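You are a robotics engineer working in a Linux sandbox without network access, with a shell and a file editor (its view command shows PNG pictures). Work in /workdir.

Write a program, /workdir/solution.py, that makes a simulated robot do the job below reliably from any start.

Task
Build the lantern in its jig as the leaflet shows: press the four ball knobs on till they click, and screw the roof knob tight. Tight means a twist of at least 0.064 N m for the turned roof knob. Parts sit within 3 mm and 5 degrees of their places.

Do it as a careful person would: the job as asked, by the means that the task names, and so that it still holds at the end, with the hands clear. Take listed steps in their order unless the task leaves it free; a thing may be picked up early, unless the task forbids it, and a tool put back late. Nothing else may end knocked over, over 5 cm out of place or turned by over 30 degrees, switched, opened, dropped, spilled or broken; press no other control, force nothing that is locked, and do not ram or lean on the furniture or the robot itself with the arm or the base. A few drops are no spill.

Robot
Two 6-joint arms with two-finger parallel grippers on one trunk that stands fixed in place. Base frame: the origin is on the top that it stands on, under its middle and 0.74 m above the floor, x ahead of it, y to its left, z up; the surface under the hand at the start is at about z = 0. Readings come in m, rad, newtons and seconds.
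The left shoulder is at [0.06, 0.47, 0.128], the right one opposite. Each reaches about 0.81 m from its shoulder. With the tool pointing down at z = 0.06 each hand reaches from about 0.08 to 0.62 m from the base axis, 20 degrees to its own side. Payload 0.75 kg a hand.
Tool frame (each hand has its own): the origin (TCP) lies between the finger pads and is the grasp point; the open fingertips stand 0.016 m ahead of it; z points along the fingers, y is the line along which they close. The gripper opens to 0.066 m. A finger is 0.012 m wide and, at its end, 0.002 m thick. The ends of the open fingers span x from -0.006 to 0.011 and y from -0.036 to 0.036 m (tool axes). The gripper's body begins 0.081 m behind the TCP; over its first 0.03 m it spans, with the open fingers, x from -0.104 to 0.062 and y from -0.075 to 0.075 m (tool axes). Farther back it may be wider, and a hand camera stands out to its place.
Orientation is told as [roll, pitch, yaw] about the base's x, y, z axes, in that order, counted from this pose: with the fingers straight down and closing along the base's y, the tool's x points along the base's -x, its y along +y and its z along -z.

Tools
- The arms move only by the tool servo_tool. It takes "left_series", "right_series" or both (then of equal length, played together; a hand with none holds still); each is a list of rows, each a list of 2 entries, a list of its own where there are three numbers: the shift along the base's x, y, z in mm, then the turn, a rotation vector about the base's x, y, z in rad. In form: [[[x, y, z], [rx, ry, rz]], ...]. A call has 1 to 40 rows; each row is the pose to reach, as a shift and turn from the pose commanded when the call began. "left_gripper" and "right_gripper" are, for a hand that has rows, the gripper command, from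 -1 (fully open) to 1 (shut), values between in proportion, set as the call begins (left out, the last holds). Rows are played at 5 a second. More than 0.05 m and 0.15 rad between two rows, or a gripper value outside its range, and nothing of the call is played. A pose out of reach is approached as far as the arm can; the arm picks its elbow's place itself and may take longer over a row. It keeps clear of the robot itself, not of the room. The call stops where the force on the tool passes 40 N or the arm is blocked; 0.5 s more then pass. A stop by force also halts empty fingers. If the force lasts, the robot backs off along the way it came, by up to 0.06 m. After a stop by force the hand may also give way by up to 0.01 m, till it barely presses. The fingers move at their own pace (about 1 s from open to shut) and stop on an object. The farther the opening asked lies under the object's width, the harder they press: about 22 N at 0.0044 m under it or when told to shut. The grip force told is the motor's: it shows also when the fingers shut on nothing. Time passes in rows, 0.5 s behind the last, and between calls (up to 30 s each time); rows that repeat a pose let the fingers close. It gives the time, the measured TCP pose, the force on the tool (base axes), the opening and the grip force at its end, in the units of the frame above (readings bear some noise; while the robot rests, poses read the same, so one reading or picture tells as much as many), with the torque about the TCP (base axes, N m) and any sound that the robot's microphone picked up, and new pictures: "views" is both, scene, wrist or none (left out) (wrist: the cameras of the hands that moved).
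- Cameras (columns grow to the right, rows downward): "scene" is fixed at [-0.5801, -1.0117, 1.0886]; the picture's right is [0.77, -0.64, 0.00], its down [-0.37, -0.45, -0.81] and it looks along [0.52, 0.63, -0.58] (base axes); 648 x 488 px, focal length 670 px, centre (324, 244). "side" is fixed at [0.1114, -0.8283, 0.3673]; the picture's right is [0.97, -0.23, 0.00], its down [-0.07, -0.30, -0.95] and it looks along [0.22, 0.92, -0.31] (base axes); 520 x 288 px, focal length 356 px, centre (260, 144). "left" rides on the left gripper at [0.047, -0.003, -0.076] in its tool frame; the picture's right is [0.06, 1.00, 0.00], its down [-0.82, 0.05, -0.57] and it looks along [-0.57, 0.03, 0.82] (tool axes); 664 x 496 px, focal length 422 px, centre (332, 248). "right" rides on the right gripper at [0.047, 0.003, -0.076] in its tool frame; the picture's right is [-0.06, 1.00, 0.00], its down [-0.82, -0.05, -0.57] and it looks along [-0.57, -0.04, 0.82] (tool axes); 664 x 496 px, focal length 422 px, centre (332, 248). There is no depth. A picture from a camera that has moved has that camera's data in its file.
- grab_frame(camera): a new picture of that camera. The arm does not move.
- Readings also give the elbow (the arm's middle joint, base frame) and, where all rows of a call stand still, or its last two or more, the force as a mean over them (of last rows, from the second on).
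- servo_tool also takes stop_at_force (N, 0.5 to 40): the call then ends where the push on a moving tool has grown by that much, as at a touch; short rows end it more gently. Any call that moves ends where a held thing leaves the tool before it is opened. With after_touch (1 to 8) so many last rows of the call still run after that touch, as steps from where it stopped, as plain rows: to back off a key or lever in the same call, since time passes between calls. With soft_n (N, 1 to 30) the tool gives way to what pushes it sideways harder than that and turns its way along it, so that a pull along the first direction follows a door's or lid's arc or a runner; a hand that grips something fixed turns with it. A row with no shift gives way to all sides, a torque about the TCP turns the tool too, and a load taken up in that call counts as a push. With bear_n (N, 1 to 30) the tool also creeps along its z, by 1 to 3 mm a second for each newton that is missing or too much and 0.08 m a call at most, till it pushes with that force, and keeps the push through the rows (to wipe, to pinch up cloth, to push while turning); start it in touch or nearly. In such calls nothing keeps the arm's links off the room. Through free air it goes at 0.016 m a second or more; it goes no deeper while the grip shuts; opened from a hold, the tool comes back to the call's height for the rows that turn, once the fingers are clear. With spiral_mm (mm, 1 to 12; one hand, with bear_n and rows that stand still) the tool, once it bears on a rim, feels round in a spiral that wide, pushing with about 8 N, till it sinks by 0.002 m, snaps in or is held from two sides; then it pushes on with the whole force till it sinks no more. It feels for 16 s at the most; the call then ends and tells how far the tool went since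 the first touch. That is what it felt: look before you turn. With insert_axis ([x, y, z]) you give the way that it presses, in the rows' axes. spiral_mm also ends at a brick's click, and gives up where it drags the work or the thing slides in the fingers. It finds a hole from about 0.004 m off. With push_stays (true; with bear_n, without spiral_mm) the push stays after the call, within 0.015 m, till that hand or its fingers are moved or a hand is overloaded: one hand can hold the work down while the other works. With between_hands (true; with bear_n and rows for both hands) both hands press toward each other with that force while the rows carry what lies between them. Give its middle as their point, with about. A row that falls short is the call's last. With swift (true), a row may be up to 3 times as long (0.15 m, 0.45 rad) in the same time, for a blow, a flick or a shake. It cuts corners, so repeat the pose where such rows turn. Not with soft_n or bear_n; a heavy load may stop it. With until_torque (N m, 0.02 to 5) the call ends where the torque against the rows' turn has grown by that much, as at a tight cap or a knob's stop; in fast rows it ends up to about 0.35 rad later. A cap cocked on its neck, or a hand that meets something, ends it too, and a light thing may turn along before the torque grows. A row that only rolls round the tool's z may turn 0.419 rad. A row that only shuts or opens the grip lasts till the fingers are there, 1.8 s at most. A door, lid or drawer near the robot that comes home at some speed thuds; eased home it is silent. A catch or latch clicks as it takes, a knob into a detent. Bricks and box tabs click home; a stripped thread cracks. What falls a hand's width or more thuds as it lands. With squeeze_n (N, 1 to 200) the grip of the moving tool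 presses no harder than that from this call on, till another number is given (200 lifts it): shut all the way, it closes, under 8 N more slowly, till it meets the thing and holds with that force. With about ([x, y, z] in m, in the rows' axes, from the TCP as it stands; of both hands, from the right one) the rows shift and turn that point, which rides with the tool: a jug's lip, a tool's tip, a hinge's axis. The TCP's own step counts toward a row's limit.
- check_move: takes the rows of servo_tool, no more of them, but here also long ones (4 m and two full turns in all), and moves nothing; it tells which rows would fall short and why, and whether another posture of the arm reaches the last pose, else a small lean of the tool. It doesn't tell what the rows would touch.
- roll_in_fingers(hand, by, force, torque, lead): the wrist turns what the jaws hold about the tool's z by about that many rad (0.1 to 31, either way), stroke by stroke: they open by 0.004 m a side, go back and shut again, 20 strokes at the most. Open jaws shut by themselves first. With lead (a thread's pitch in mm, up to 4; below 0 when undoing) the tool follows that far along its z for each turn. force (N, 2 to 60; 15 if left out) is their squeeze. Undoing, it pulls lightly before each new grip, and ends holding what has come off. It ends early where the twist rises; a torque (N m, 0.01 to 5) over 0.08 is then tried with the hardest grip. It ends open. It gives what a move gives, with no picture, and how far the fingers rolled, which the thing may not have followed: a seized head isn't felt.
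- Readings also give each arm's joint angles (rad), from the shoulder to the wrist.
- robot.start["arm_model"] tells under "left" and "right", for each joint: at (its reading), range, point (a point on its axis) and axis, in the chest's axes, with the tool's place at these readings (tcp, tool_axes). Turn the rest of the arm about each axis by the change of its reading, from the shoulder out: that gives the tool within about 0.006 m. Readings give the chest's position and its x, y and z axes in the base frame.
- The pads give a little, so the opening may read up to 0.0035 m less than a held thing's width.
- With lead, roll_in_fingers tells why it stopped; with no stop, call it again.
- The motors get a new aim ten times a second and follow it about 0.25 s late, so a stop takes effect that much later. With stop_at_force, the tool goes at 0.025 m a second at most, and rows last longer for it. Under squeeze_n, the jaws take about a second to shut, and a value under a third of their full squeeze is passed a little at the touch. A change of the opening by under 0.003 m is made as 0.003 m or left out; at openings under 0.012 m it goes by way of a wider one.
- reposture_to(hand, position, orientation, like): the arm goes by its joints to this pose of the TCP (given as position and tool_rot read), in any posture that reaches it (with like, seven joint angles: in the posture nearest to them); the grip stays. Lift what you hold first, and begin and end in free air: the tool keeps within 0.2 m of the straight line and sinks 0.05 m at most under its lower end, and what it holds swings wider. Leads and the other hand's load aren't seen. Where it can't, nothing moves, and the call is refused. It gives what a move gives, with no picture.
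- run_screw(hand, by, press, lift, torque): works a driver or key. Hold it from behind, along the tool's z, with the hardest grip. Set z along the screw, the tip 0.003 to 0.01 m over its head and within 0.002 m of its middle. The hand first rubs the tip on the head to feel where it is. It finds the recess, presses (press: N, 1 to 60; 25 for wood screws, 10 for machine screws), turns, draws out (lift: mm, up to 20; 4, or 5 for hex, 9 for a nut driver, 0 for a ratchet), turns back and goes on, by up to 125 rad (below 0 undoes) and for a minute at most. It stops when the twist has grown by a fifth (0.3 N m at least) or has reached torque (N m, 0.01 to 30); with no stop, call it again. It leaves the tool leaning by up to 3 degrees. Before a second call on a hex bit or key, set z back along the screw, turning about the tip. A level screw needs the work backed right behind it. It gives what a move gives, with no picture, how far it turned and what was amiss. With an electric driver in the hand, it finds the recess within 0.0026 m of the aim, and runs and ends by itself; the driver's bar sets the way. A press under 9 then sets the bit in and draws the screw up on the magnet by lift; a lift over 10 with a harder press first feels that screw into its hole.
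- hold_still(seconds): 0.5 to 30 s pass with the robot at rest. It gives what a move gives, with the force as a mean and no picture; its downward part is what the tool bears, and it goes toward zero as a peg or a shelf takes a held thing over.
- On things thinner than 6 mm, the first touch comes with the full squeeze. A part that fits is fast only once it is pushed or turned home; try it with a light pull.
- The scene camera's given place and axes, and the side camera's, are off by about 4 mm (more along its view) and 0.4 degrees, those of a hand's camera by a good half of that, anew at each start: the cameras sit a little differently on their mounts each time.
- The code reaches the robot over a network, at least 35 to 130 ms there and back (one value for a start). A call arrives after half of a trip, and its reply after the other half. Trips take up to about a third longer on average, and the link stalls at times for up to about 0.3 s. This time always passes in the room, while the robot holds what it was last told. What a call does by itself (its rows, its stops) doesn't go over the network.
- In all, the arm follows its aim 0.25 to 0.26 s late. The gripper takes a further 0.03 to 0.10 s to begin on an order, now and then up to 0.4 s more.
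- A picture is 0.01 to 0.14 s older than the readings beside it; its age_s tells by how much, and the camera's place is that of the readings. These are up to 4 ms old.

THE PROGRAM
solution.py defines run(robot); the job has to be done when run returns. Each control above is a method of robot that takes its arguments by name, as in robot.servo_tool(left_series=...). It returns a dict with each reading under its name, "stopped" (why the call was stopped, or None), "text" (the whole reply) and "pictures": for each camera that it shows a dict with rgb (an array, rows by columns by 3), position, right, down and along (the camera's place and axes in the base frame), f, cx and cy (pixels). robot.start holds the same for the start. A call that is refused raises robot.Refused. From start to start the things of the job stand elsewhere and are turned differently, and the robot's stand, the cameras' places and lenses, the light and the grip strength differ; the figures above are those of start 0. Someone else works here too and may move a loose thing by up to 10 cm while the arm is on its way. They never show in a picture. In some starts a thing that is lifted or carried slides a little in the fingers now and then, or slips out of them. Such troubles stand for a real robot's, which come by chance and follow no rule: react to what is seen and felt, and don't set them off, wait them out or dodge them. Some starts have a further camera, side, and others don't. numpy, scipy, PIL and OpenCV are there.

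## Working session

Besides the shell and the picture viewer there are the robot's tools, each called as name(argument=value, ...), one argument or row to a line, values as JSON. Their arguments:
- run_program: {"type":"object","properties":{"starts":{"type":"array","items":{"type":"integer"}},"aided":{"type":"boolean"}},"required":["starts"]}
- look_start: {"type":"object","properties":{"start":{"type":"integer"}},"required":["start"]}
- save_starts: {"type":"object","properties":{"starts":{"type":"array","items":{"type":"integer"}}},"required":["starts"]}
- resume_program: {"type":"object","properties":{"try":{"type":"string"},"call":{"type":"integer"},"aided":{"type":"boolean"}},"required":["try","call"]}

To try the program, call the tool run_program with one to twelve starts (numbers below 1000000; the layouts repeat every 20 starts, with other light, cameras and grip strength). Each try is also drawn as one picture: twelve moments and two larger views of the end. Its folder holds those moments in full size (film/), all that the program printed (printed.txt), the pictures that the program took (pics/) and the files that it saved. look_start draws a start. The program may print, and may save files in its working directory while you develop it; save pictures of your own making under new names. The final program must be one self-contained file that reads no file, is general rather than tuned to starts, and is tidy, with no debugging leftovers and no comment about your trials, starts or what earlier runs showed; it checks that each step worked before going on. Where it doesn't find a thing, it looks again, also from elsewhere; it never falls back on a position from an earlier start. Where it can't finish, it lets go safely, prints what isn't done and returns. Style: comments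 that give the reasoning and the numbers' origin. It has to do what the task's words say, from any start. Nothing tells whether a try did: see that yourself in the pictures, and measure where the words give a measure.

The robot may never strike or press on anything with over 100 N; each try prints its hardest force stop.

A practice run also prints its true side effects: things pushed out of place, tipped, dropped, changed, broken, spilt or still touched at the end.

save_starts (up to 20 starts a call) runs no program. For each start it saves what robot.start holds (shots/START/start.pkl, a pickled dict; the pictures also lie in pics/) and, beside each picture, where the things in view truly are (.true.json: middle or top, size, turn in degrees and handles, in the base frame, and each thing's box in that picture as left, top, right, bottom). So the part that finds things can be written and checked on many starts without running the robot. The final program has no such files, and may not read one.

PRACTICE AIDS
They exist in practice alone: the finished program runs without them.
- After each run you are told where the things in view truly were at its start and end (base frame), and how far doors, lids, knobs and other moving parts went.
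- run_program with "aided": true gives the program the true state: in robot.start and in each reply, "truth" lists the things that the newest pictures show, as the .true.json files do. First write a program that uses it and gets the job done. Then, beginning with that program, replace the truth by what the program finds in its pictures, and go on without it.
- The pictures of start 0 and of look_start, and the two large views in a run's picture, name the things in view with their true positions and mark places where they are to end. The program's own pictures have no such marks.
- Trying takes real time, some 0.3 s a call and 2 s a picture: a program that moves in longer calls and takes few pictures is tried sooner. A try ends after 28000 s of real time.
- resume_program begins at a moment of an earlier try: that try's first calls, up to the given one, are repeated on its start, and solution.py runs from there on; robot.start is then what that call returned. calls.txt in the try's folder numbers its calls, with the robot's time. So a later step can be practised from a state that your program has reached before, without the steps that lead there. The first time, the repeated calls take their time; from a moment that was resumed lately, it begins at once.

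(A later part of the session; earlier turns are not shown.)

View /workdir/v/a.jpg

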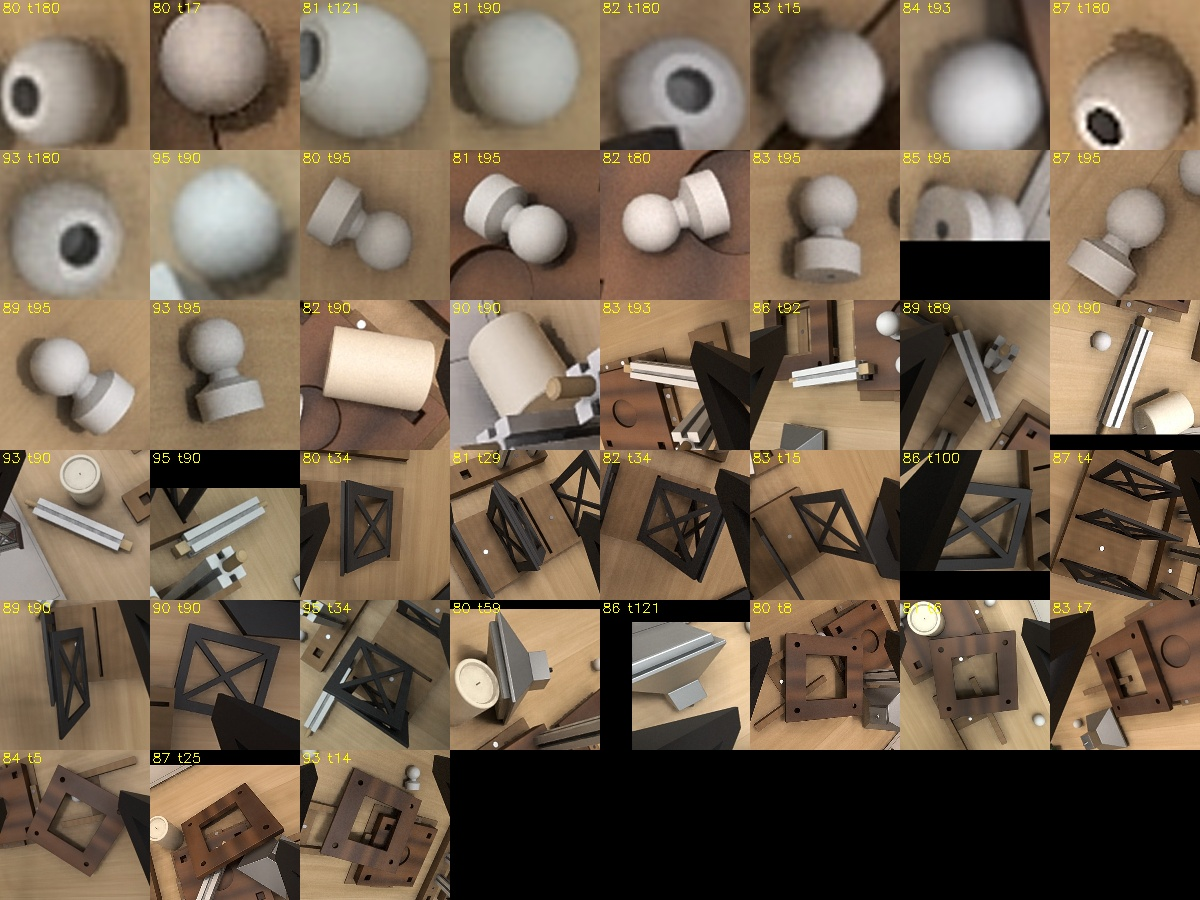

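```bash
cd /workdir; ls; wc -l src/*.py; cat src/a_*.py src/b_*.py
```

```text
bak
dev
pics
runs
shots
solution.py
src
start0
v
   107 src/a_geom.py
   303 src/b_shapes.py
   324 src/c_vision.py
    75 src/d_chain.py
   170 src/e_arm.py
   177 src/f_world.py
   139 src/g_find.py
   223 src/h_plan.py
   141 src/i_rig.py
    57 src/j_joints.py
   137 src/k_look.py
   436 src/l_task.py
  2289 total
import collections
import copy
import functools
import itertools

import cv2
import numpy as np
from scipy.optimize import linear_sum_assignment
from scipy.spatial import ConvexHull
from scipy.spatial.transform import Rotation

MM = 1e-3
DEG = np.pi / 180
EX, EY, EZ = np.eye(3)
CORNERS = np.array([(1, 1), (-1, 1), (-1, -1), (1, -1)])


# ---------------------------------------------------------------- poses

def turn(vector):
    return cv2.Rodrigues(np.asarray(vector, float))[0]


def turn_vector(matrix):
    return Rotation.from_matrix(matrix).as_rotvec()


def spin(axis, angles):
    """Turns about the x, y or z axis (0, 1, 2), for one angle or an array of them."""
    i, j = (axis + 1) % 3, (axis + 2) % 3
    out = np.zeros(np.shape(angles) + (4, 4))
    out[..., axis, axis] = out[..., 3, 3] = 1
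    out[..., i, i] = out[..., j, j] = np.cos(angles)
    out[..., j, i] = np.sin(angles)
    out[..., i, j] = -out[..., j, i]
    return out


def pose(position=(0, 0, 0), rotation=None):
    out = np.eye(4)
    out[:3, 3] = position
    if rotation is not None:
        out[:3, :3] = rotation
    return out


def offset(x=0, y=0, z=0):
    """A pure shift, given in mm."""
    return pose(np.array([x, y, z]) * MM)


def inverse(T):
    return np.linalg.inv(T)


def apply(T, points):
    return np.asarray(points) @ T[:3, :3].T + T[:3, 3]


def shifted(T, shift):
    return pose(shift) @ T


def nudged(T, step):
    """T shifted by step[:3] and turned about its own origin by step[3:] (outer axes)."""
    return pose(T[:3, 3] + step[:3], turn(step[3:]) @ T[:3, :3])


def difference(A, B):
    """The step for which nudged(B, step) is A."""
    return np.r_[A[:3, 3] - B[:3, 3], turn_vector(A[:3, :3] @ B[:3, :3].T)]


def yaw_of(T):
    return np.arctan2(T[1, 0] - T[0, 1], T[0, 0] + T[1, 1])


def tilt_of(T):
    return np.arccos(np.clip(T[2, 2], -1, 1))


def wrap(angle, period=2 * np.pi):
    return (angle + period / 2) % period - period / 2


def norm(v):
    return np.sqrt(dot(v, v))


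def dot(a, b):
    return np.einsum("...i,...i", a, b)


def unit(v):
    return v / np.maximum(norm(v), 1e-12)[..., None]


def grid(xs, ys, z):
    return np.stack(np.broadcast_arrays(xs[:, None], ys[None, :], z), -1)


def spread(shift, angle):
    """Six standard deviations from one or three in mm and one or three in degrees."""
    return np.r_[np.ones(3) * shift * MM, np.ones(3) * angle * DEG]


note = snap = checkpoint = lambda *a, **k: None  #dev


# ---------------------------------------------------------------- shapes

def rectangle(hx, hy, z, at=(0, 0)):
    return np.c_[CORNERS * (hx, hy) + at, np.full(4, z)]


def circle(radius, z, at=(0, 0), count=12):
    angles = (np.arange(count) + 0.5) * 2 * np.pi / count
    return np.c_[at[0] + radius * np.cos(angles), at[1] + radius * np.sin(angles), np.full(count, z)]


def edge_points(points, along, one, other, dark):
    """Rows of: a point on an edge, the edge's direction, a vector across each of the two faces
    that meet there, and whether those faces are darker than what lies beyond the edge."""
    return np.stack(np.broadcast_arrays(points, unit(along), one, other, float(dark)), 1)


class Shape:
    """Edges to look for, convex solids that hide things, and boxes to steer clear of.
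    The methods that build it take mm."""

    def __init__(self, dark=False, spacing=5, hue=1.0):
        self.dark, self.spacing, self.hue = dark, spacing, hue
        self.edges = self.windows = np.zeros((0, 5, 3))
        self.planes, self.starts = np.zeros((0, 4)), []
        self.corners, self.boxes = np.zeros((0, 3)), np.zeros((0, 2, 3))
        self.cylinders, self.spheres = [], []

    def line(self, a, b, one, other=None, dark=None):
        a, b, one = np.array([a, b, one], float) * MM
        count = max(2, round(norm(b - a) / MM / self.spacing))
        points = np.linspace(a, b, count + 2)[1:-1]
        self.edges = np.r_[self.edges, edge_points(
            points, b - a, one, one if other is None else other * MM, self.dark if dark is None else dark)]

    def ring(self, radius, z, at=(0, 0), dark=False):
        points = circle(radius, z, at, int(8 + radius)) * MM
        inward = np.r_[at, z] * MM - points
        self.edges = np.r_[self.edges, edge_points(points, np.cross(EZ, inward), inward, inward, dark)]

    def rim(self, corners, dark=True):
        """The outline of a hole."""
        for a, b in zip(corners, np.roll(corners, 1, 0)):
            self.line(a, b, 2 * corners.mean(0) - a - b, dark=dark)

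    def walls(self, low, high, bottom=True, top=True):
        """The edges of a block between two rectangles."""
        for i in range(4):
            self.line(low[i - 1], high[i - 1], low[i] - low[i - 1], low[i - 2] - low[i - 1])
            for here, there, wanted in (low, high, bottom), (high, low, top):
                if wanted:
                    self.line(here[i - 1], here[i], here[i - 2] - here[i - 1], there[i] - here[i])

    def solid(self, corners, grow=-0.25, box=True):
        """It is shrunk a little, so that it does not hide its own edges."""
        corners = np.asarray(corners) * MM
        planes = np.unique(ConvexHull(corners).equations.round(7) + 0.0, axis=0)
        self.starts.append(len(self.planes))
        self.planes = np.r_[self.planes, planes - [0, 0, 0, grow * MM]]
        self.corners = np.r_[self.corners, corners]
        self.centre = (self.corners.min(0) + self.corners.max(0)) / 2
        self.radius = norm(self.corners - self.centre).max()
        if box:
            self.box(corners / MM)

    def box(self, corners):
        low, high = corners.min(0) * MM, corners.max(0) * MM
        self.boxes = np.r_[self.boxes, [[(low + high) / 2, (high - low) / 2]]]

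    def block(self, hx, hy, z0, z1, at=(0, 0), bottom=True, edges=True, box=True):
        low, high = rectangle(hx, hy, z0, at), rectangle(hx, hy, z1, at)
        self.solid(np.r_[low, high], box=box)
        if edges:
            self.walls(low, high, bottom)

    def cylinder(self, radius, z0, z1):
        self.solid(np.r_[circle(radius, z0), circle(radius, z1)])
        self.cylinders.append(np.array([radius, z0, z1]) * MM)

    def sphere(self, radius, z, floor):
        slices = np.linspace(np.arcsin((floor - z) / radius), 1.3, 5)
        self.solid(np.vstack([circle(radius * np.cos(a), z + radius * np.sin(a)) for a in slices]))
        self.spheres.append(np.array([radius, z, floor]) * MM)

    def filling(self):
        """Spheres (x, y, z, radius) that stand for the thing while it is carried."""
        out = []
        for centre, half in self.boxes:
            radius = max(1.15 * half.min(), 4 * MM)
            reach = np.maximum(half - radius / 1.15, 0)
            spots = [np.linspace(-r, r, 1 + int(np.ceil(r / (9 * MM) - 0.05))) for r in reach]
            out += [np.r_[centre + spot, radius] for spot in itertools.product(*spots)]
        return np.array(out)

    def edges_from(self, eye):
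        """The fixed edges, and the outlines of round parts as they appear from there."""
        out = [self.edges]
        if abs(eye[1]) > 0.3 * norm(eye - self.centre):     # at a grazing angle no light comes through
            out.append(self.windows)
        for radius, z0, z1 in self.cylinders:
            if norm(eye[:2]) > 2 * radius:
                heights = np.linspace(z0, z1, int(6 + (z1 - z0) / (6 * MM)))[1:-1, None] * EZ
                for side in -1, 1:
                    outward = turn(side * np.arccos(radius / norm(eye[:2])) * EZ) @ unit(eye * (1, 1, 0))
                    inward = -radius * outward
                    out.append(edge_points(heights - inward, EZ, inward, inward, False))
        for radius, z, floor in self.spheres:
            ray = eye - z * EZ
            near = radius / norm(ray)
            across = np.linalg.svd(ray[None])[2][1:]
            inward = -radius * (circle(np.sqrt(max(1 - near**2, 0)), 0, count=36)[:, :2] @ across
                                + near * unit(ray))
            rows = edge_points(z * EZ - inward, np.cross(ray, inward), inward, inward, False)
            out.append(rows[rows[:, 0, 2] > floor])
        return np.concatenate(out)

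    def hides(self, eye, points):
        rays = points - eye
        reach = np.clip(rays @ (self.centre - eye) / dot(rays, rays), 0, 1)
        hidden = norm(eye + reach[:, None] * rays - self.centre) < self.radius
        if hidden.any():
            slope = rays[hidden] @ self.planes[:, :3].T + 1e-12
            crossing = -(self.planes @ np.r_[eye, 1]) / slope
            enter = np.maximum.reduceat(np.where(slope < 0, crossing, 0), self.starts, axis=1)
            leave = np.minimum.reduceat(np.where(slope > 0, crossing, 1), self.starts, axis=1)
            hidden[hidden] = (enter < leave).any(1)
        return hidden


# The kit's dimensions, measured by fitting these models to pictures from the hand cameras.
# Bevels make most edges appear about 0.15 mm inside the round figure.
PITCH = 56              # from the lantern's axis to each post, along x and along y
BASE_TOP = 26
POST_LENGTH = 120
FRAME_THICKNESS = 10
STUD_TOP = 69           # over the roof's underside
KNOB_HOME = 60.6        # likewise
THREAD = 1.0            # pitch
RACK_PLACES = (-93, -31, 31, 93)


def jig_shape():
    shape = Shape()
    shape.block(89, 89, 0, 4, bottom=False)
    for a, b in CORNERS:
        shape.block(*(6.5, 30)[::b], 4, 12.8, (a * 82.4, 0)[::b], bottom=False)
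        shape.ring(3.25, 13.1, (a * 82.4, b * 18))
        shape.ring(3.25, 13.1, (a * 18, b * 82.4))
    return shape


def base_shape():
    """Origin on the bench under its middle."""
    shape = Shape()
    shape.block(74.85, 74.85, 4, 25.2, edges=False)
    shape.walls(rectangle(74.85, 74.85, 4), rectangle(74.85, 74.85, 25.85), bottom=False)
    shape.ring(25.2, 25.85, dark=True)
    for corner in CORNERS:
        shape.rim(rectangle(6.45, 6.45, 25.15, corner * PITCH))
    return shape


def rack_shape(hx, hy, top):
    shape = Shape(spacing=6)
    shape.block(hx, hy, 0, top)
    for x in -62, 62:
        shape.ring(3.25, top + 0.3, (x, 0))
    return shape


def post_shape(tenon=6.0):
    """Origin at the shoulder over the tenon."""
    half, groove, core = 10.85, 2.67, 6.06
    shape = Shape(spacing=9)
    shape.box(np.array([(-half, -half, 0), (half, half, POST_LENGTH)]))
    shape.block(core, core, 0, POST_LENGTH, edges=False, box=False)
    up = POST_LENGTH * EZ
    for a, b in CORNERS:
        lip = (half - groove) / 2
        shape.block(lip, lip, 0, POST_LENGTH, (a * (half - lip), b * (half - lip)), edges=False, box=False)
        corner = np.array([a, b, 0]) * half
        shape.line(corner, corner + up, -2 * lip * a * EX, -2 * lip * b * EY)
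        for out, side in (a * EX, b * EY), (b * EY, a * EX):
            mouth = half * out + groove * side
            shape.line(mouth, mouth + up, -2 * groove * side, dark=True)
            shape.line(mouth + up, mouth + up - (half - core) * out, -2 * groove * side, dark=True)
            for end, back in (0 * up, up), (up, -up):
                for start in mouth, corner:
                    shape.line(start + end, (mouth + corner) / 2 + end, -2 * lip * out, back)
    shape.cylinder(4, POST_LENGTH, POST_LENGTH + 19)
    shape.ring(3.9, POST_LENGTH + 19.2)
    shape.spacing = 3
    shape.block(tenon, tenon, -13.5, 0, edges=False)
    shape.walls(rectangle(tenon, tenon, -13.7), rectangle(tenon, tenon, 0), top=False)
    return shape


def panel_shape(half=49.15, high=118.0, stile=12.2, rail=11.3, brace=3.25, slant=52.5, thick=1.9):
    """A frame with two crossed braces. Origin in the middle of the lower edge; it lies in its xz plane."""
    shape = Shape(dark=True, spacing=6)
    low, top = rectangle(half, thick, 0), rectangle(half, thick, high)
    shape.box(np.r_[low, top])
    middle, inner, slope = high / 2 * EZ, np.array([half - stile, 0, high / 2 - rail]), np.tan(slant * DEG)
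    rise = brace * np.hypot(1, slope)
    for a, b in CORNERS:
        mirror = np.array([a, 1, b])
        # Half of a side window and half of a top window, each as its sides and the way into the bar.
        side, upper = inner[0] * EX + (inner[0] * slope - rise) * EZ, (inner[2] - rise) / slope * EX + inner[2] * EZ
        across = 2 * brace * unit(EZ - slope * EX)
        for start, end, inward in ((rise / slope * EX, side, across), (inner[0] * EX, side, stile * EX),
                                   (rise * EZ, upper, -across), (inner[2] * EZ, upper, rail * EZ)):
            for face in thick * EY, -thick * EY:
                shape.line(middle + start * mirror + face, middle + end * mirror + face, inward * mirror, -2 * face)
    shape.windows, shape.edges, shape.spacing = shape.edges, shape.windows, 4
    shape.walls(low, top)
    for a in -1, 1:
        shape.block(stile / 2, thick, 0, high, (a * (half - stile / 2), 0), edges=False, box=False)
        shape.block(half, thick, *(high / 2 + a * np.array([inner[2], high / 2])), edges=False, box=False)
        shape.solid([middle + (i * inner[0], j * thick, a * i * inner[0] * slope + k * rise)
                     for i, j, k in itertools.product((-1, 1), repeat=3)], box=False)
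    return shape


def frame_shape():
    shape = Shape()
    shape.walls(rectangle(74.8, 74.8, 0.1), rectangle(74.8, 74.8, 9.9))
    shape.rim(rectangle(40.1, 40.1, 9.9), dark=False)
    for a, b in CORNERS:
        shape.block(*(17.3, 74.8)[::b], 0, 10, (a * 57.5, 0)[::b], edges=False)
        shape.ring(4.65, 9.9, (a * PITCH, b * PITCH), dark=True)
    return shape


def ball_shape(r=10.93, z=9.4, hue=2.5):
    shape = Shape(hue=hue)
    shape.sphere(r, z, 0)
    return shape


def candle_shape():
    shape = Shape(hue=1.5)
    shape.cylinder(24, 0, 65)
    shape.ring(24, 0.5)
    shape.ring(23.7, 65)
    return shape


def roof_shape(half=45.8, lip=8.3, eaves=11.5, neck=15.85, ridge=40.6, top=60.0, stud=2.8, plug=39.0):
    shape = Shape(spacing=4)
    shape.block(plug, plug, 0, lip, edges=False, box=False)
    under, low, high = rectangle(half, half, lip), rectangle(half, half, eaves), rectangle(neck, neck, ridge)
    shape.solid(np.r_[under, low, high], box=False)
    shape.walls(low, high, bottom=False, top=False)
    shape.walls(under, low, top=False)
    shape.rim(low, dark=False)
    shape.rim(high, dark=False)
    for share in np.arange(3) / 3:
        shape.box(np.r_[low + share * (high - low), low + (share + 1 / 3) * (high - low)])
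    shape.block(neck, neck, ridge, top, bottom=False)
    shape.cylinder(stud, top, 69)
    return shape


def knob_shape(collar=14.0, high=11.8, r=12.42, z=30.95, hue=2.2):
    shape = Shape(hue=hue)
    shape.cylinder(collar, 0, high)
    shape.ring(collar, 0.3)
    shape.ring(collar, high)
    shape.solid(np.r_[circle(collar, high), circle(6, high + 5)], box=False)
    shape.solid(np.r_[circle(6, high), circle(6, z)], box=False)
    shape.sphere(r, z, z - 9)
    return shape


def leaflet_shape(half=210.0, back=148.0, high=266.0):
    """A board that leans back on a prop; origin in the middle of its foot."""
    shape = Shape(spacing=12)
    face = np.array([(0, -half, 2), (0, half, 2), (back, half, high), (back, -half, high)])
    shape.rim(face, dark=False)
    shape.solid(np.r_[face, face * (1, 1, 0)], box=False)
    for share in np.arange(10) / 10:
        shape.box(np.array([(share * back, -half, 0), (back + 40, half, (share + 0.1) * high)]))
    return shape


# One finger in the tool frame, with its gripping face at y = 0: sections at the tip, the widest
# place and the root, as (x from, x to, y from, y to, z).
FINGER = np.array([(-1.8, 8.05, 0, 2.1, 16), (-23.7, 22, 6.1, 27.6, -45), (-17, 17, 6.1, 28, -70)])


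def finger_shape(side):
    """With the three edges that stand against the background in the hand's own camera."""
    shape = Shape(dark=True, spacing=1.5)
    mirror = np.array([1, side, 1])
    shape.solid([np.array([s[i], s[j], s[4]]) * mirror for s in FINGER for i in (0, 1) for j in (2, 3)],
                grow=1.2)
    for a, b, inward in (((-1.8, 0, 16), (8.05, 0, 16), EY), ((-1.8, 0, 16), (-18.35, 4.58, -30), EY),
                         ((8.05, 2.1, 16), (13.4, 12.96, -10), -EX)):
        shape.line(a * mirror, b * mirror, 3 * inward * mirror)
    return shape
```

```bash
cd /workdir; cat src/c_*.py src/d_*.py
```

```text
# ---------------------------------------------------------------- what is where

class Belief:
    """Everything that is only roughly known, as one Gaussian: the arms' errors, the cameras'
    mounts and the pose of every thing. Each picture updates all of it together, so whatever two
    cameras both see ties their arms to each other."""

    def __init__(self):
        self.x, self.P = np.zeros(0), np.zeros((0, 0))

    def add(self, sigma):
        slot = slice(len(self.x), len(self.x) + len(sigma))
        self.x, self.P = np.pad(self.x, (0, len(sigma))), np.pad(self.P, (0, len(sigma)))
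        self.fade(slot, 0, sigma)
        return slot

    def fade(self, slot, keep, sigma):
        self.x[slot] *= keep
        self.P[slot] *= keep
        self.P[:, slot] *= keep
        self.P[slot, slot] += np.diag(np.square(sigma))


class Body:
    """A thing or a camera. It stands in the room or rides on an arm, and its error is a small
    shift and turn of the frame `pivot`."""

    def __init__(self, belief, name, shape, T, sigma, arm=None):
        self.belief, self.name, self.shape = belief, name, shape
        self.slot = belief.add(sigma)
        self.put(T, sigma, arm)

    def put(self, T, sigma, arm=None, pivot=None):
        """Poses are in the tool frame if an arm is given."""
        self.arm = arm
        self.pivot = T if pivot is None else pivot
        self.rest = inverse(self.pivot) @ T
        self.belief.fade(self.slot, 0, sigma)

    def loosen(self, sigma):
        self.belief.fade(self.slot, 1, sigma)

    @property
    def local(self):
        error = self.belief.x[self.slot]
        return self.pivot @ pose(error[:3], turn(error[3:])) @ self.rest

    @property
    def T(self):
        return self.arm.T @ self.local if self.arm else self.local

    @property
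    def middle(self):
        return apply(self.T, self.shape.centre)

    @property
    def doubt(self):
        sigma = np.sqrt(np.abs(self.belief.P.diagonal()[self.slot]))
        return max(sigma[:3].max(), sigma[3:].max() * self.shape.radius)

    def motion(self):
        """How each unknown moves the body: the shift of the room's origin, and the turn."""
        out = self.arm.motion() if self.arm else np.zeros((6, len(self.belief.x)))
        frame = self.T @ inverse(self.rest)
        axes = frame[:3, :3]
        out[:, self.slot] = np.block([[axes, np.cross(frame[:3, 3], axes.T).T], [0 * axes, axes]])
        return out


def camera_pose(picture):
    u, _, v = np.linalg.svd(np.c_[picture["right"], picture["down"], picture["along"]])
    return pose(picture["position"], u @ v)


class View:
    """One picture. T is its camera's pose as last estimated."""

    def __init__(self, picture, camera):
        self.camera, self.T, self.rgb, self.f = camera, camera.T, picture["rgb"], picture["f"]
        self.centre = np.array([picture["cx"] - 0.5, picture["cy"]])
        self.smooth = cv2.GaussianBlur(self.rgb.astype(np.float32), (0, 0), 0.7)
        self.grain = np.median(norm(np.diff(self.smooth[::8], axis=1)))

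    def project(self, points):
        local = (points - self.T[:3, 3]) @ self.T[:3, :3]
        return self.centre + self.f * local[..., :2] / np.maximum(local[..., 2:], 1e-4)

    def rays(self, pixels):
        flat = (np.asarray(pixels) - self.centre) / self.f
        return flat @ self.T[:3, :2].T + self.T[:3, 2]

    def inside(self, pixels, border=4):
        return ((pixels > border) & (pixels < np.array(self.rgb.shape[1::-1]) - 1 - border)).all(-1)

    def slopes(self, points, pixels):
        """Pixels gained along the picture's two axes for each metre that a point moves."""
        right, down, along = self.T[:3, :3].T
        flat = (pixels - self.centre) / self.f
        scale = self.f / np.maximum((points - self.T[:3, 3]) @ along, 1e-4)
        return (np.array([right, down]) - flat[:, :, None] * along) * scale[:, None, None]

    def colours(self, pixels):
        grid = pixels.astype(np.float32)
        return cv2.remap(self.smooth, grid, None, cv2.INTER_CUBIC, borderMode=cv2.BORDER_REPLICATE)

    def tones(self):
        """Each pixel against the bench's wood: how much paler (log of blue over red), and how bright.
        Being relative, both are free of the camera's colour cast and exposure."""
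        red, green, blue = np.moveaxis(cv2.GaussianBlur(self.smooth, (0, 0), 0.8) + 3, 2, 0)
        pale = np.log(blue / red)
        wood = (pale < -0.33) & (abs(green / red - 0.79) < 0.12) & (green > 40)
        if wood.sum() < 500:
            wood[:] = True
        wood &= green >= np.median(green[wood])
        return pale - np.median(pale[wood]), green / np.median(green[wood])

    def tones_at(self, pixels):
        columns, rows = np.moveaxis(np.clip(pixels.round(), 0, np.array(self.rgb.shape[1::-1]) - 1), -1, 0)
        return [tone[rows.astype(int), columns.astype(int)] for tone in self.tones]

    def on_level(self, pixels, z):
        rays = self.rays(pixels)
        return self.T[:3, 3] + rays * (z - self.T[2, 3]) / np.minimum(rays[..., 2:], -1e-3)

    def crossings(self, pixels, normals, dark, reach, hue):
        """The strongest edges that cross each pixel's normal within reach: their distances along
        it, and strengths from 0 to 1. An edge that runs another way, or is dark on the wrong
        side, does not count."""
        steps = np.arange(-reach - 1, reach + 1.1, 0.5)
        line = pixels[:, None] + steps[:, None] * normals[:, None]
        along = (normals[:, ::-1] * (1.5, -1.5))[:, None]
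        mix = np.eye(3, dtype=np.float32) * hue + (1 / hue - hue) / 3
        before, on, after = (self.colours(line + k * along) @ mix for k in (-1, 0, 1))
        mean = (before + on + after) / 3
        change = mean[:, 2:] - mean[:, :-2]
        size = norm(change) * (change.sum(-1) * dark[:, None] <= 0)
        a, b, c = size[:, :-2], size[:, 1:-1], size[:, 2:]
        clean = np.maximum(b - 0.4 * norm(after - before)[:, 2:-2] - self.grain, 0)
        strength = ((b > a) & (b >= c)) * clean**2 / (clean**2 + (3.5 + self.grain)**2)
        places = steps[2:-2] + np.clip(0.25 * (a - c) / np.minimum(a - 2 * b + c, -1e-6), -0.5, 0.5)
        best = np.argsort(-strength, axis=1)[:, :min(5, 1 + reach // 3)]
        return np.take_along_axis(places, best, 1), np.take_along_axis(strength, best, 1)


class Outline:
    """The points on one body's edges that one picture should show."""

    def __init__(self, view, body, hidden):
        self.view, self.body = view, body
        view.T, T = view.camera.T, body.T
        edges = body.shape.edges_from(apply(inverse(T), view.T[:3, 3]))
        points = apply(T, edges[:, 0])
        pixels = view.project(points)
        along, one, other = np.einsum("nij,nkj->kni", view.slopes(points, pixels), edges[:, 1:4] @ T[:3, :3].T)
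        normals = unit(along[:, ::-1] * (1, -1))
        one, other = dot(one, normals), dot(other, normals)
        # Where both faces lie on one side, the edge is part of the silhouette. An edge between two
        # visible faces shows only if both are a few pixels wide.
        outer = one * other >= 0
        wide = np.where(outer, np.maximum(abs(one), abs(other)) > 1.2, np.minimum(abs(one), abs(other)) > 2.5)
        keep = view.inside(pixels) & wide & (norm(along) * norm(points - view.T[:3, 3]) > 0.2 * view.f)
        if keep.any():
            keep[keep] = ~hidden(view.T[:3, 3], points[keep], view.camera.arm, body)
        self.points, self.normals = edges[keep, 0], normals[keep]
        self.dark = (edges[:, 4, 0] * outer * np.sign(one + other))[keep]

    def __len__(self):
        return len(self.points)

    def predict(self):
        """Sets where the points should lie, and how far each goes along its normal when the body
        moves against the camera (`lever`), which the unknowns do by `motion`."""
        self.view.T = self.view.camera.T
        points = apply(self.body.T, self.points)
        self.pixels = self.view.project(points)
        slope = np.einsum("nij,ni->nj", self.view.slopes(points, self.pixels), self.normals)
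        self.lever = np.c_[slope, np.cross(points, slope)]
        self.motion = self.body.motion() - self.view.camera.motion()

    def scan(self, reach):
        self.places, self.strengths = self.view.crossings(self.pixels, self.normals, self.dark, reach, self.body.shape.hue)

    def choose(self, expected=0.0):
        merit = self.strengths * np.exp(-0.125 * (self.places.T - expected).T**2)
        best = np.arange(len(self)), merit.argmax(1)
        self.found = self.pixels + self.places[best][:, None] * self.normals
        self.trust = self.strengths[best] * (abs(self.places[best] - expected) < 3.5)

    @property
    def due(self):
        """How many of the points should show: a dark thing has no edge against the dark room."""
        if not self.body.shape.dark:
            return len(self)
        sides = self.view.colours(self.pixels + np.multiply.outer((-2.5, 2.5), self.normals))
        return np.sum((sides.max((0, 2)) > 55) | (self.trust > 0.2))

    @property
    def misses(self):
        return dot(self.found - self.pixels, self.normals)

    @property
    def hits(self):
        return np.sum(np.minimum(2 * self.trust, 1) * np.exp(-0.5 * (self.misses / 0.8)**2))


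def agreement(outlines):
    """The share of the expected edge points at which the pictures do show an edge."""
    return sum(o.hits for o in outlines) / max(sum(o.due for o in outlines), 10)


def best_shift(modes, places, strengths, random):
    """How far each edge point has moved, as the mixture of `modes` that puts most of them on
    edges. Parallel edges make many false optima, so it is refined from many random mixtures,
    while the tolerance narrows and the worse ones drop out."""
    some = slice(None, None, 1 + len(modes) // 350)
    M, places, strengths = (a[some].astype(np.float32) for a in (modes, places, strengths))
    size = np.percentile(norm(M), 80)
    mixes = 1.3 * random.standard_normal((int(np.clip(12 * size**2, 20, 1200)), M.shape[1]))
    mixes[0] = 0
    for tolerance in np.r_[np.geomspace(np.clip(size / 3, 1.5, 7), 0.8, 9), 0.8].astype(np.float32):
        moved = mixes.astype(np.float32) @ M.T
        gaps = places.T[:, None] - moved
        merit = strengths.T[:, None] / (1 + (gaps / tolerance)**2 / 3)**3
        weight = merit.max(0)
        order = np.argsort(dot(mixes, mixes) - 3 * weight.sum(1))[:np.clip(len(mixes) * 2 // 3, 6, 120)]
        merit, gaps, weight = merit[:, order], gaps[:, order], weight[order] / tolerance**2
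        aim = moved[order] + (merit**2 * gaps).sum(0) / ((merit**2).sum(0) + 1e-20)
        normal = (M.T * weight[:, None]) @ M + 0.5 * np.eye(M.shape[1])
        mixes = np.linalg.solve(normal, ((weight * aim) @ M)[..., None])[..., 0]
    return modes @ mixes[0]


class Fit:
    """One update of the belief from pictures that were taken together."""
    PIXEL_ERROR = 0.7       # about three times the scatter, because neighbouring points err alike

    def __init__(self, belief, hidden):
        self.belief, self.hidden = belief, hidden
        self.x, self.P = belief.x.copy(), belief.P.copy()
        self.outlines = []
        self.random = np.random.default_rng(0)

    def seek(self, body, doubts, least=0.5):
        """Finds a body that may have moved by any of these spreads. A wider one finds more edges
        by chance, so it has to explain the pictures clearly better. The body must not be part of
        the fit yet."""
        belief, tries = self.belief, []
        start = belief.x, belief.P, self.P, self.outlines
        for doubt in doubts:
            extra = np.zeros_like(self.P)
            extra[body.slot, body.slot] = np.diag(doubt**2)
            belief.x, belief.P, self.P, self.outlines = start[0], start[1] + extra, start[2] + extra, start[3][:]
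            outlines = self.add([(view, body) for view in self.views], least)
            tries.append((agreement(outlines), outlines, (belief.x, belief.P, self.P, self.outlines)))
            if tries[-1][0] > 0.88:
                break
        best = np.argmax([score - 0.06 * k + (score >= least) for k, (score, _, _) in enumerate(tries)])
        score, self.sought, state = tries[best]
        self.scores = np.array([t[0] for t in tries]) * 100  #dev
        belief.x, belief.P, self.P, self.outlines = state if score >= least else start
        for outline in self.outlines:
            outline.predict()
        return score >= least

    def trace(self, pairs):
        outlines = [o for o in (Outline(view, body, self.hidden) for view, body in pairs) if len(o) > 3]
        for outline in outlines:
            outline.predict()
        return outlines

    def solve(self, outlines, tolerance, fresh=()):
        """One Gauss-Newton step of the Kalman update; points that miss by much count little."""
        belief = self.belief
        information, pull = np.zeros_like(self.P), np.zeros_like(self.x)
        for o in outlines:
            weight = o.trust / self.PIXEL_ERROR**2 / (1 if o in fresh else 1 + (o.misses / tolerance)**2)**2
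            information += o.motion.T @ (o.lever.T * weight @ o.lever) @ o.motion
            pull += o.motion.T @ (o.lever.T @ (weight * o.misses))
        P = np.linalg.solve(np.eye(len(pull)) + self.P @ information, self.P)
        belief.x, belief.P = self.x + P @ (pull + information @ (belief.x - self.x)), (P + P.T) / 2
        for outline in outlines:
            outline.predict()

    def add(self, pairs, least):
        """Finds these bodies in these views, as far away as the belief allows. Keeps the result
        if its agreement is at least `least`. Returns the outlines either way."""
        before = self.belief.x, self.belief.P
        new = self.trace(pairs)
        if sum(map(len, new)) < 10:
            return []
        # The ways in which the unknowns can move the points, each as large as it is likely.
        motion = np.vstack([o.motion for o in new])
        variances, axes = np.linalg.eigh(motion @ self.belief.P @ motion.T)
        roots = np.split(axes * np.sqrt(np.maximum(variances, 0)), len(new))
        modes = np.vstack([o.lever @ root for o, root in zip(new, roots)])
        modes = modes @ np.linalg.eigh(modes.T @ modes)[1][:, -8:]
        reach = int(np.clip(3 + 3 * np.percentile(norm(modes), 80), 4, 70))
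        for outline in new:
            outline.scan(reach)
        shift = best_shift(modes, np.vstack([o.places for o in new]),
                           np.vstack([o.strengths for o in new]), self.random)
        for outline, expected in zip(new, np.split(shift, np.cumsum([len(o) for o in new]))):
            outline.choose(expected)
        self.solve(self.outlines + new, 1.0, fresh=new)
        if abs(shift).max() > 3:
            new = self.trace(pairs)
        for tolerance in (3.0, 1.5, 1.0) if reach > 8 else (1.2,):
            for outline in new:
                outline.scan(3)
                outline.choose()
            self.solve(self.outlines + new, tolerance)
        if agreement(new) >= least:
            self.outlines += [o for o in new if agreement([o]) > 0.6 * least]
            self.solve(self.outlines, 0.8)
        else:
            self.belief.x, self.belief.P = before
            for outline in self.outlines:
                outline.predict()
        for view, _ in pairs:
            view.T = view.camera.T
        return new


# ---------------------------------------------------------------- arm kinematics

DOWN = np.diag([-1.0, 1, -1])                       # tool axes at roll = pitch = yaw = 0
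FLANGE = pose(rotation=np.c_[-EZ, EY, EX])          # tool axes in those of the last link


class Chain:
    """Waist, shoulder, elbow and a roll-pitch-roll wrist; each link runs along its own x."""

    def __init__(self, model, chest):
        joints = [0, 1, 3, 4, 5, 6]                 # the third of the seven readings never moves
        points = np.array(model["point"])[joints] + chest
        tool = pose(np.add(model["tcp"], chest), np.transpose(model["tool_axes"]))
        self.shoulder = points[1]
        self.lengths = norm(np.diff([points[1], points[2], points[4], tool[:3, 3]], axis=0))
        q = self.joints(tool)
        signs = np.sign(dot(self.axes(q)[1], np.array(model["axis"])[joints]))
        ends = np.array(model["range"])[joints].T - np.array(model["at"])[joints]
        self.low, self.high = np.sort(q + signs * ends, axis=0)
        # Keep off the stops, and off the singular postures: straight elbow, straight wrist.
        self.low = np.maximum(self.low + 8 * DEG, [-9, -9, 20 * DEG, -9, 16 * DEG, -9])
        self.high = self.high - 8 * DEG

    def links(self, q):
        """Frames at the shoulder, elbow, wrist and tool, for one posture or an array of them."""
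        q = np.moveaxis(q, -1, 0)
        upper, fore, hand = (pose(EX * length) for length in self.lengths)
        shoulder = pose(self.shoulder) @ spin(2, q[0]) @ spin(1, q[1])
        elbow = shoulder @ upper @ spin(1, q[2])
        wrist = elbow @ fore @ spin(0, q[3]) @ spin(1, q[4])
        return shoulder, elbow, wrist, wrist @ hand @ spin(0, q[5]) @ FLANGE

    def tool(self, q):
        return self.links(q)[3]

    def joints(self, T):
        """The elbow-up posture for one tool pose or an array of them."""
        upper, fore, hand = self.lengths
        w = T[..., :3, 3] - hand * T[..., :3, 2] - self.shoulder
        waist = np.arctan2(w[..., 1], w[..., 0])
        elbow = np.arccos(np.clip((dot(w, w) - upper**2 - fore**2) / (2 * upper * fore), -1, 1))
        shoulder = (-np.arctan2(w[..., 2], norm(w[..., :2]))
                    - np.arctan2(fore * np.sin(elbow), upper + fore * np.cos(elbow)))
        R = spin(1, -shoulder - elbow) @ spin(2, -waist) @ T @ FLANGE.T
        return np.stack([waist, shoulder, elbow, np.arctan2(R[..., 1, 0], -R[..., 2, 0]),
                         np.arccos(np.clip(R[..., 0, 0], -1, 1)),
                         np.arctan2(R[..., 0, 1], R[..., 0, 2])], -1)

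    def allows(self, q):
        return ((q > self.low) & (q < self.high)).all(-1) & (self.outreach(q) > 0.1)

    def outreach(self, q):
        """How far the wrist is from the waist's axis, where the waist's angle is undefined."""
        return self.lengths[0] * np.cos(q[..., 1]) + self.lengths[1] * np.cos(q[..., 1] + q[..., 2])

    def axes(self, q):
        """A point on each joint's axis, and its direction."""
        shoulder, elbow, wrist, _ = (T[:3].T for T in self.links(q))
        return (np.array([shoulder[3], shoulder[3], elbow[3], wrist[3], wrist[3], wrist[3]]),
                np.array([EZ, shoulder[1], elbow[1], elbow[0], wrist[1], wrist[0]]))

    def jacobian(self, q, point):
        """Shift of a point that rides on the hand, and the hand's turn, for each joint."""
        points, axes = self.axes(q)
        return np.c_[np.cross(axes, point - points), axes].T

    def weight(self, q):
        """Torque of the arm's own weight on each joint, with masses usual for an arm of this size."""
        shoulder, elbow, wrist, tool = self.links(q)
        masses = [(2, 0.80, apply(shoulder, 0.21 * EX)), (3, 0.73, apply(elbow, 0.18 * EX)),
                  (5, 0.37, apply(wrist, 0.06 * EX)), (6, 0.60, apply(tool, [-0.024, 0, -0.09]))]
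        return sum(-9.81 * mass * self.jacobian(q, at)[2] * (np.arange(6) < carriers)
                   for carriers, mass, at in masses)
```

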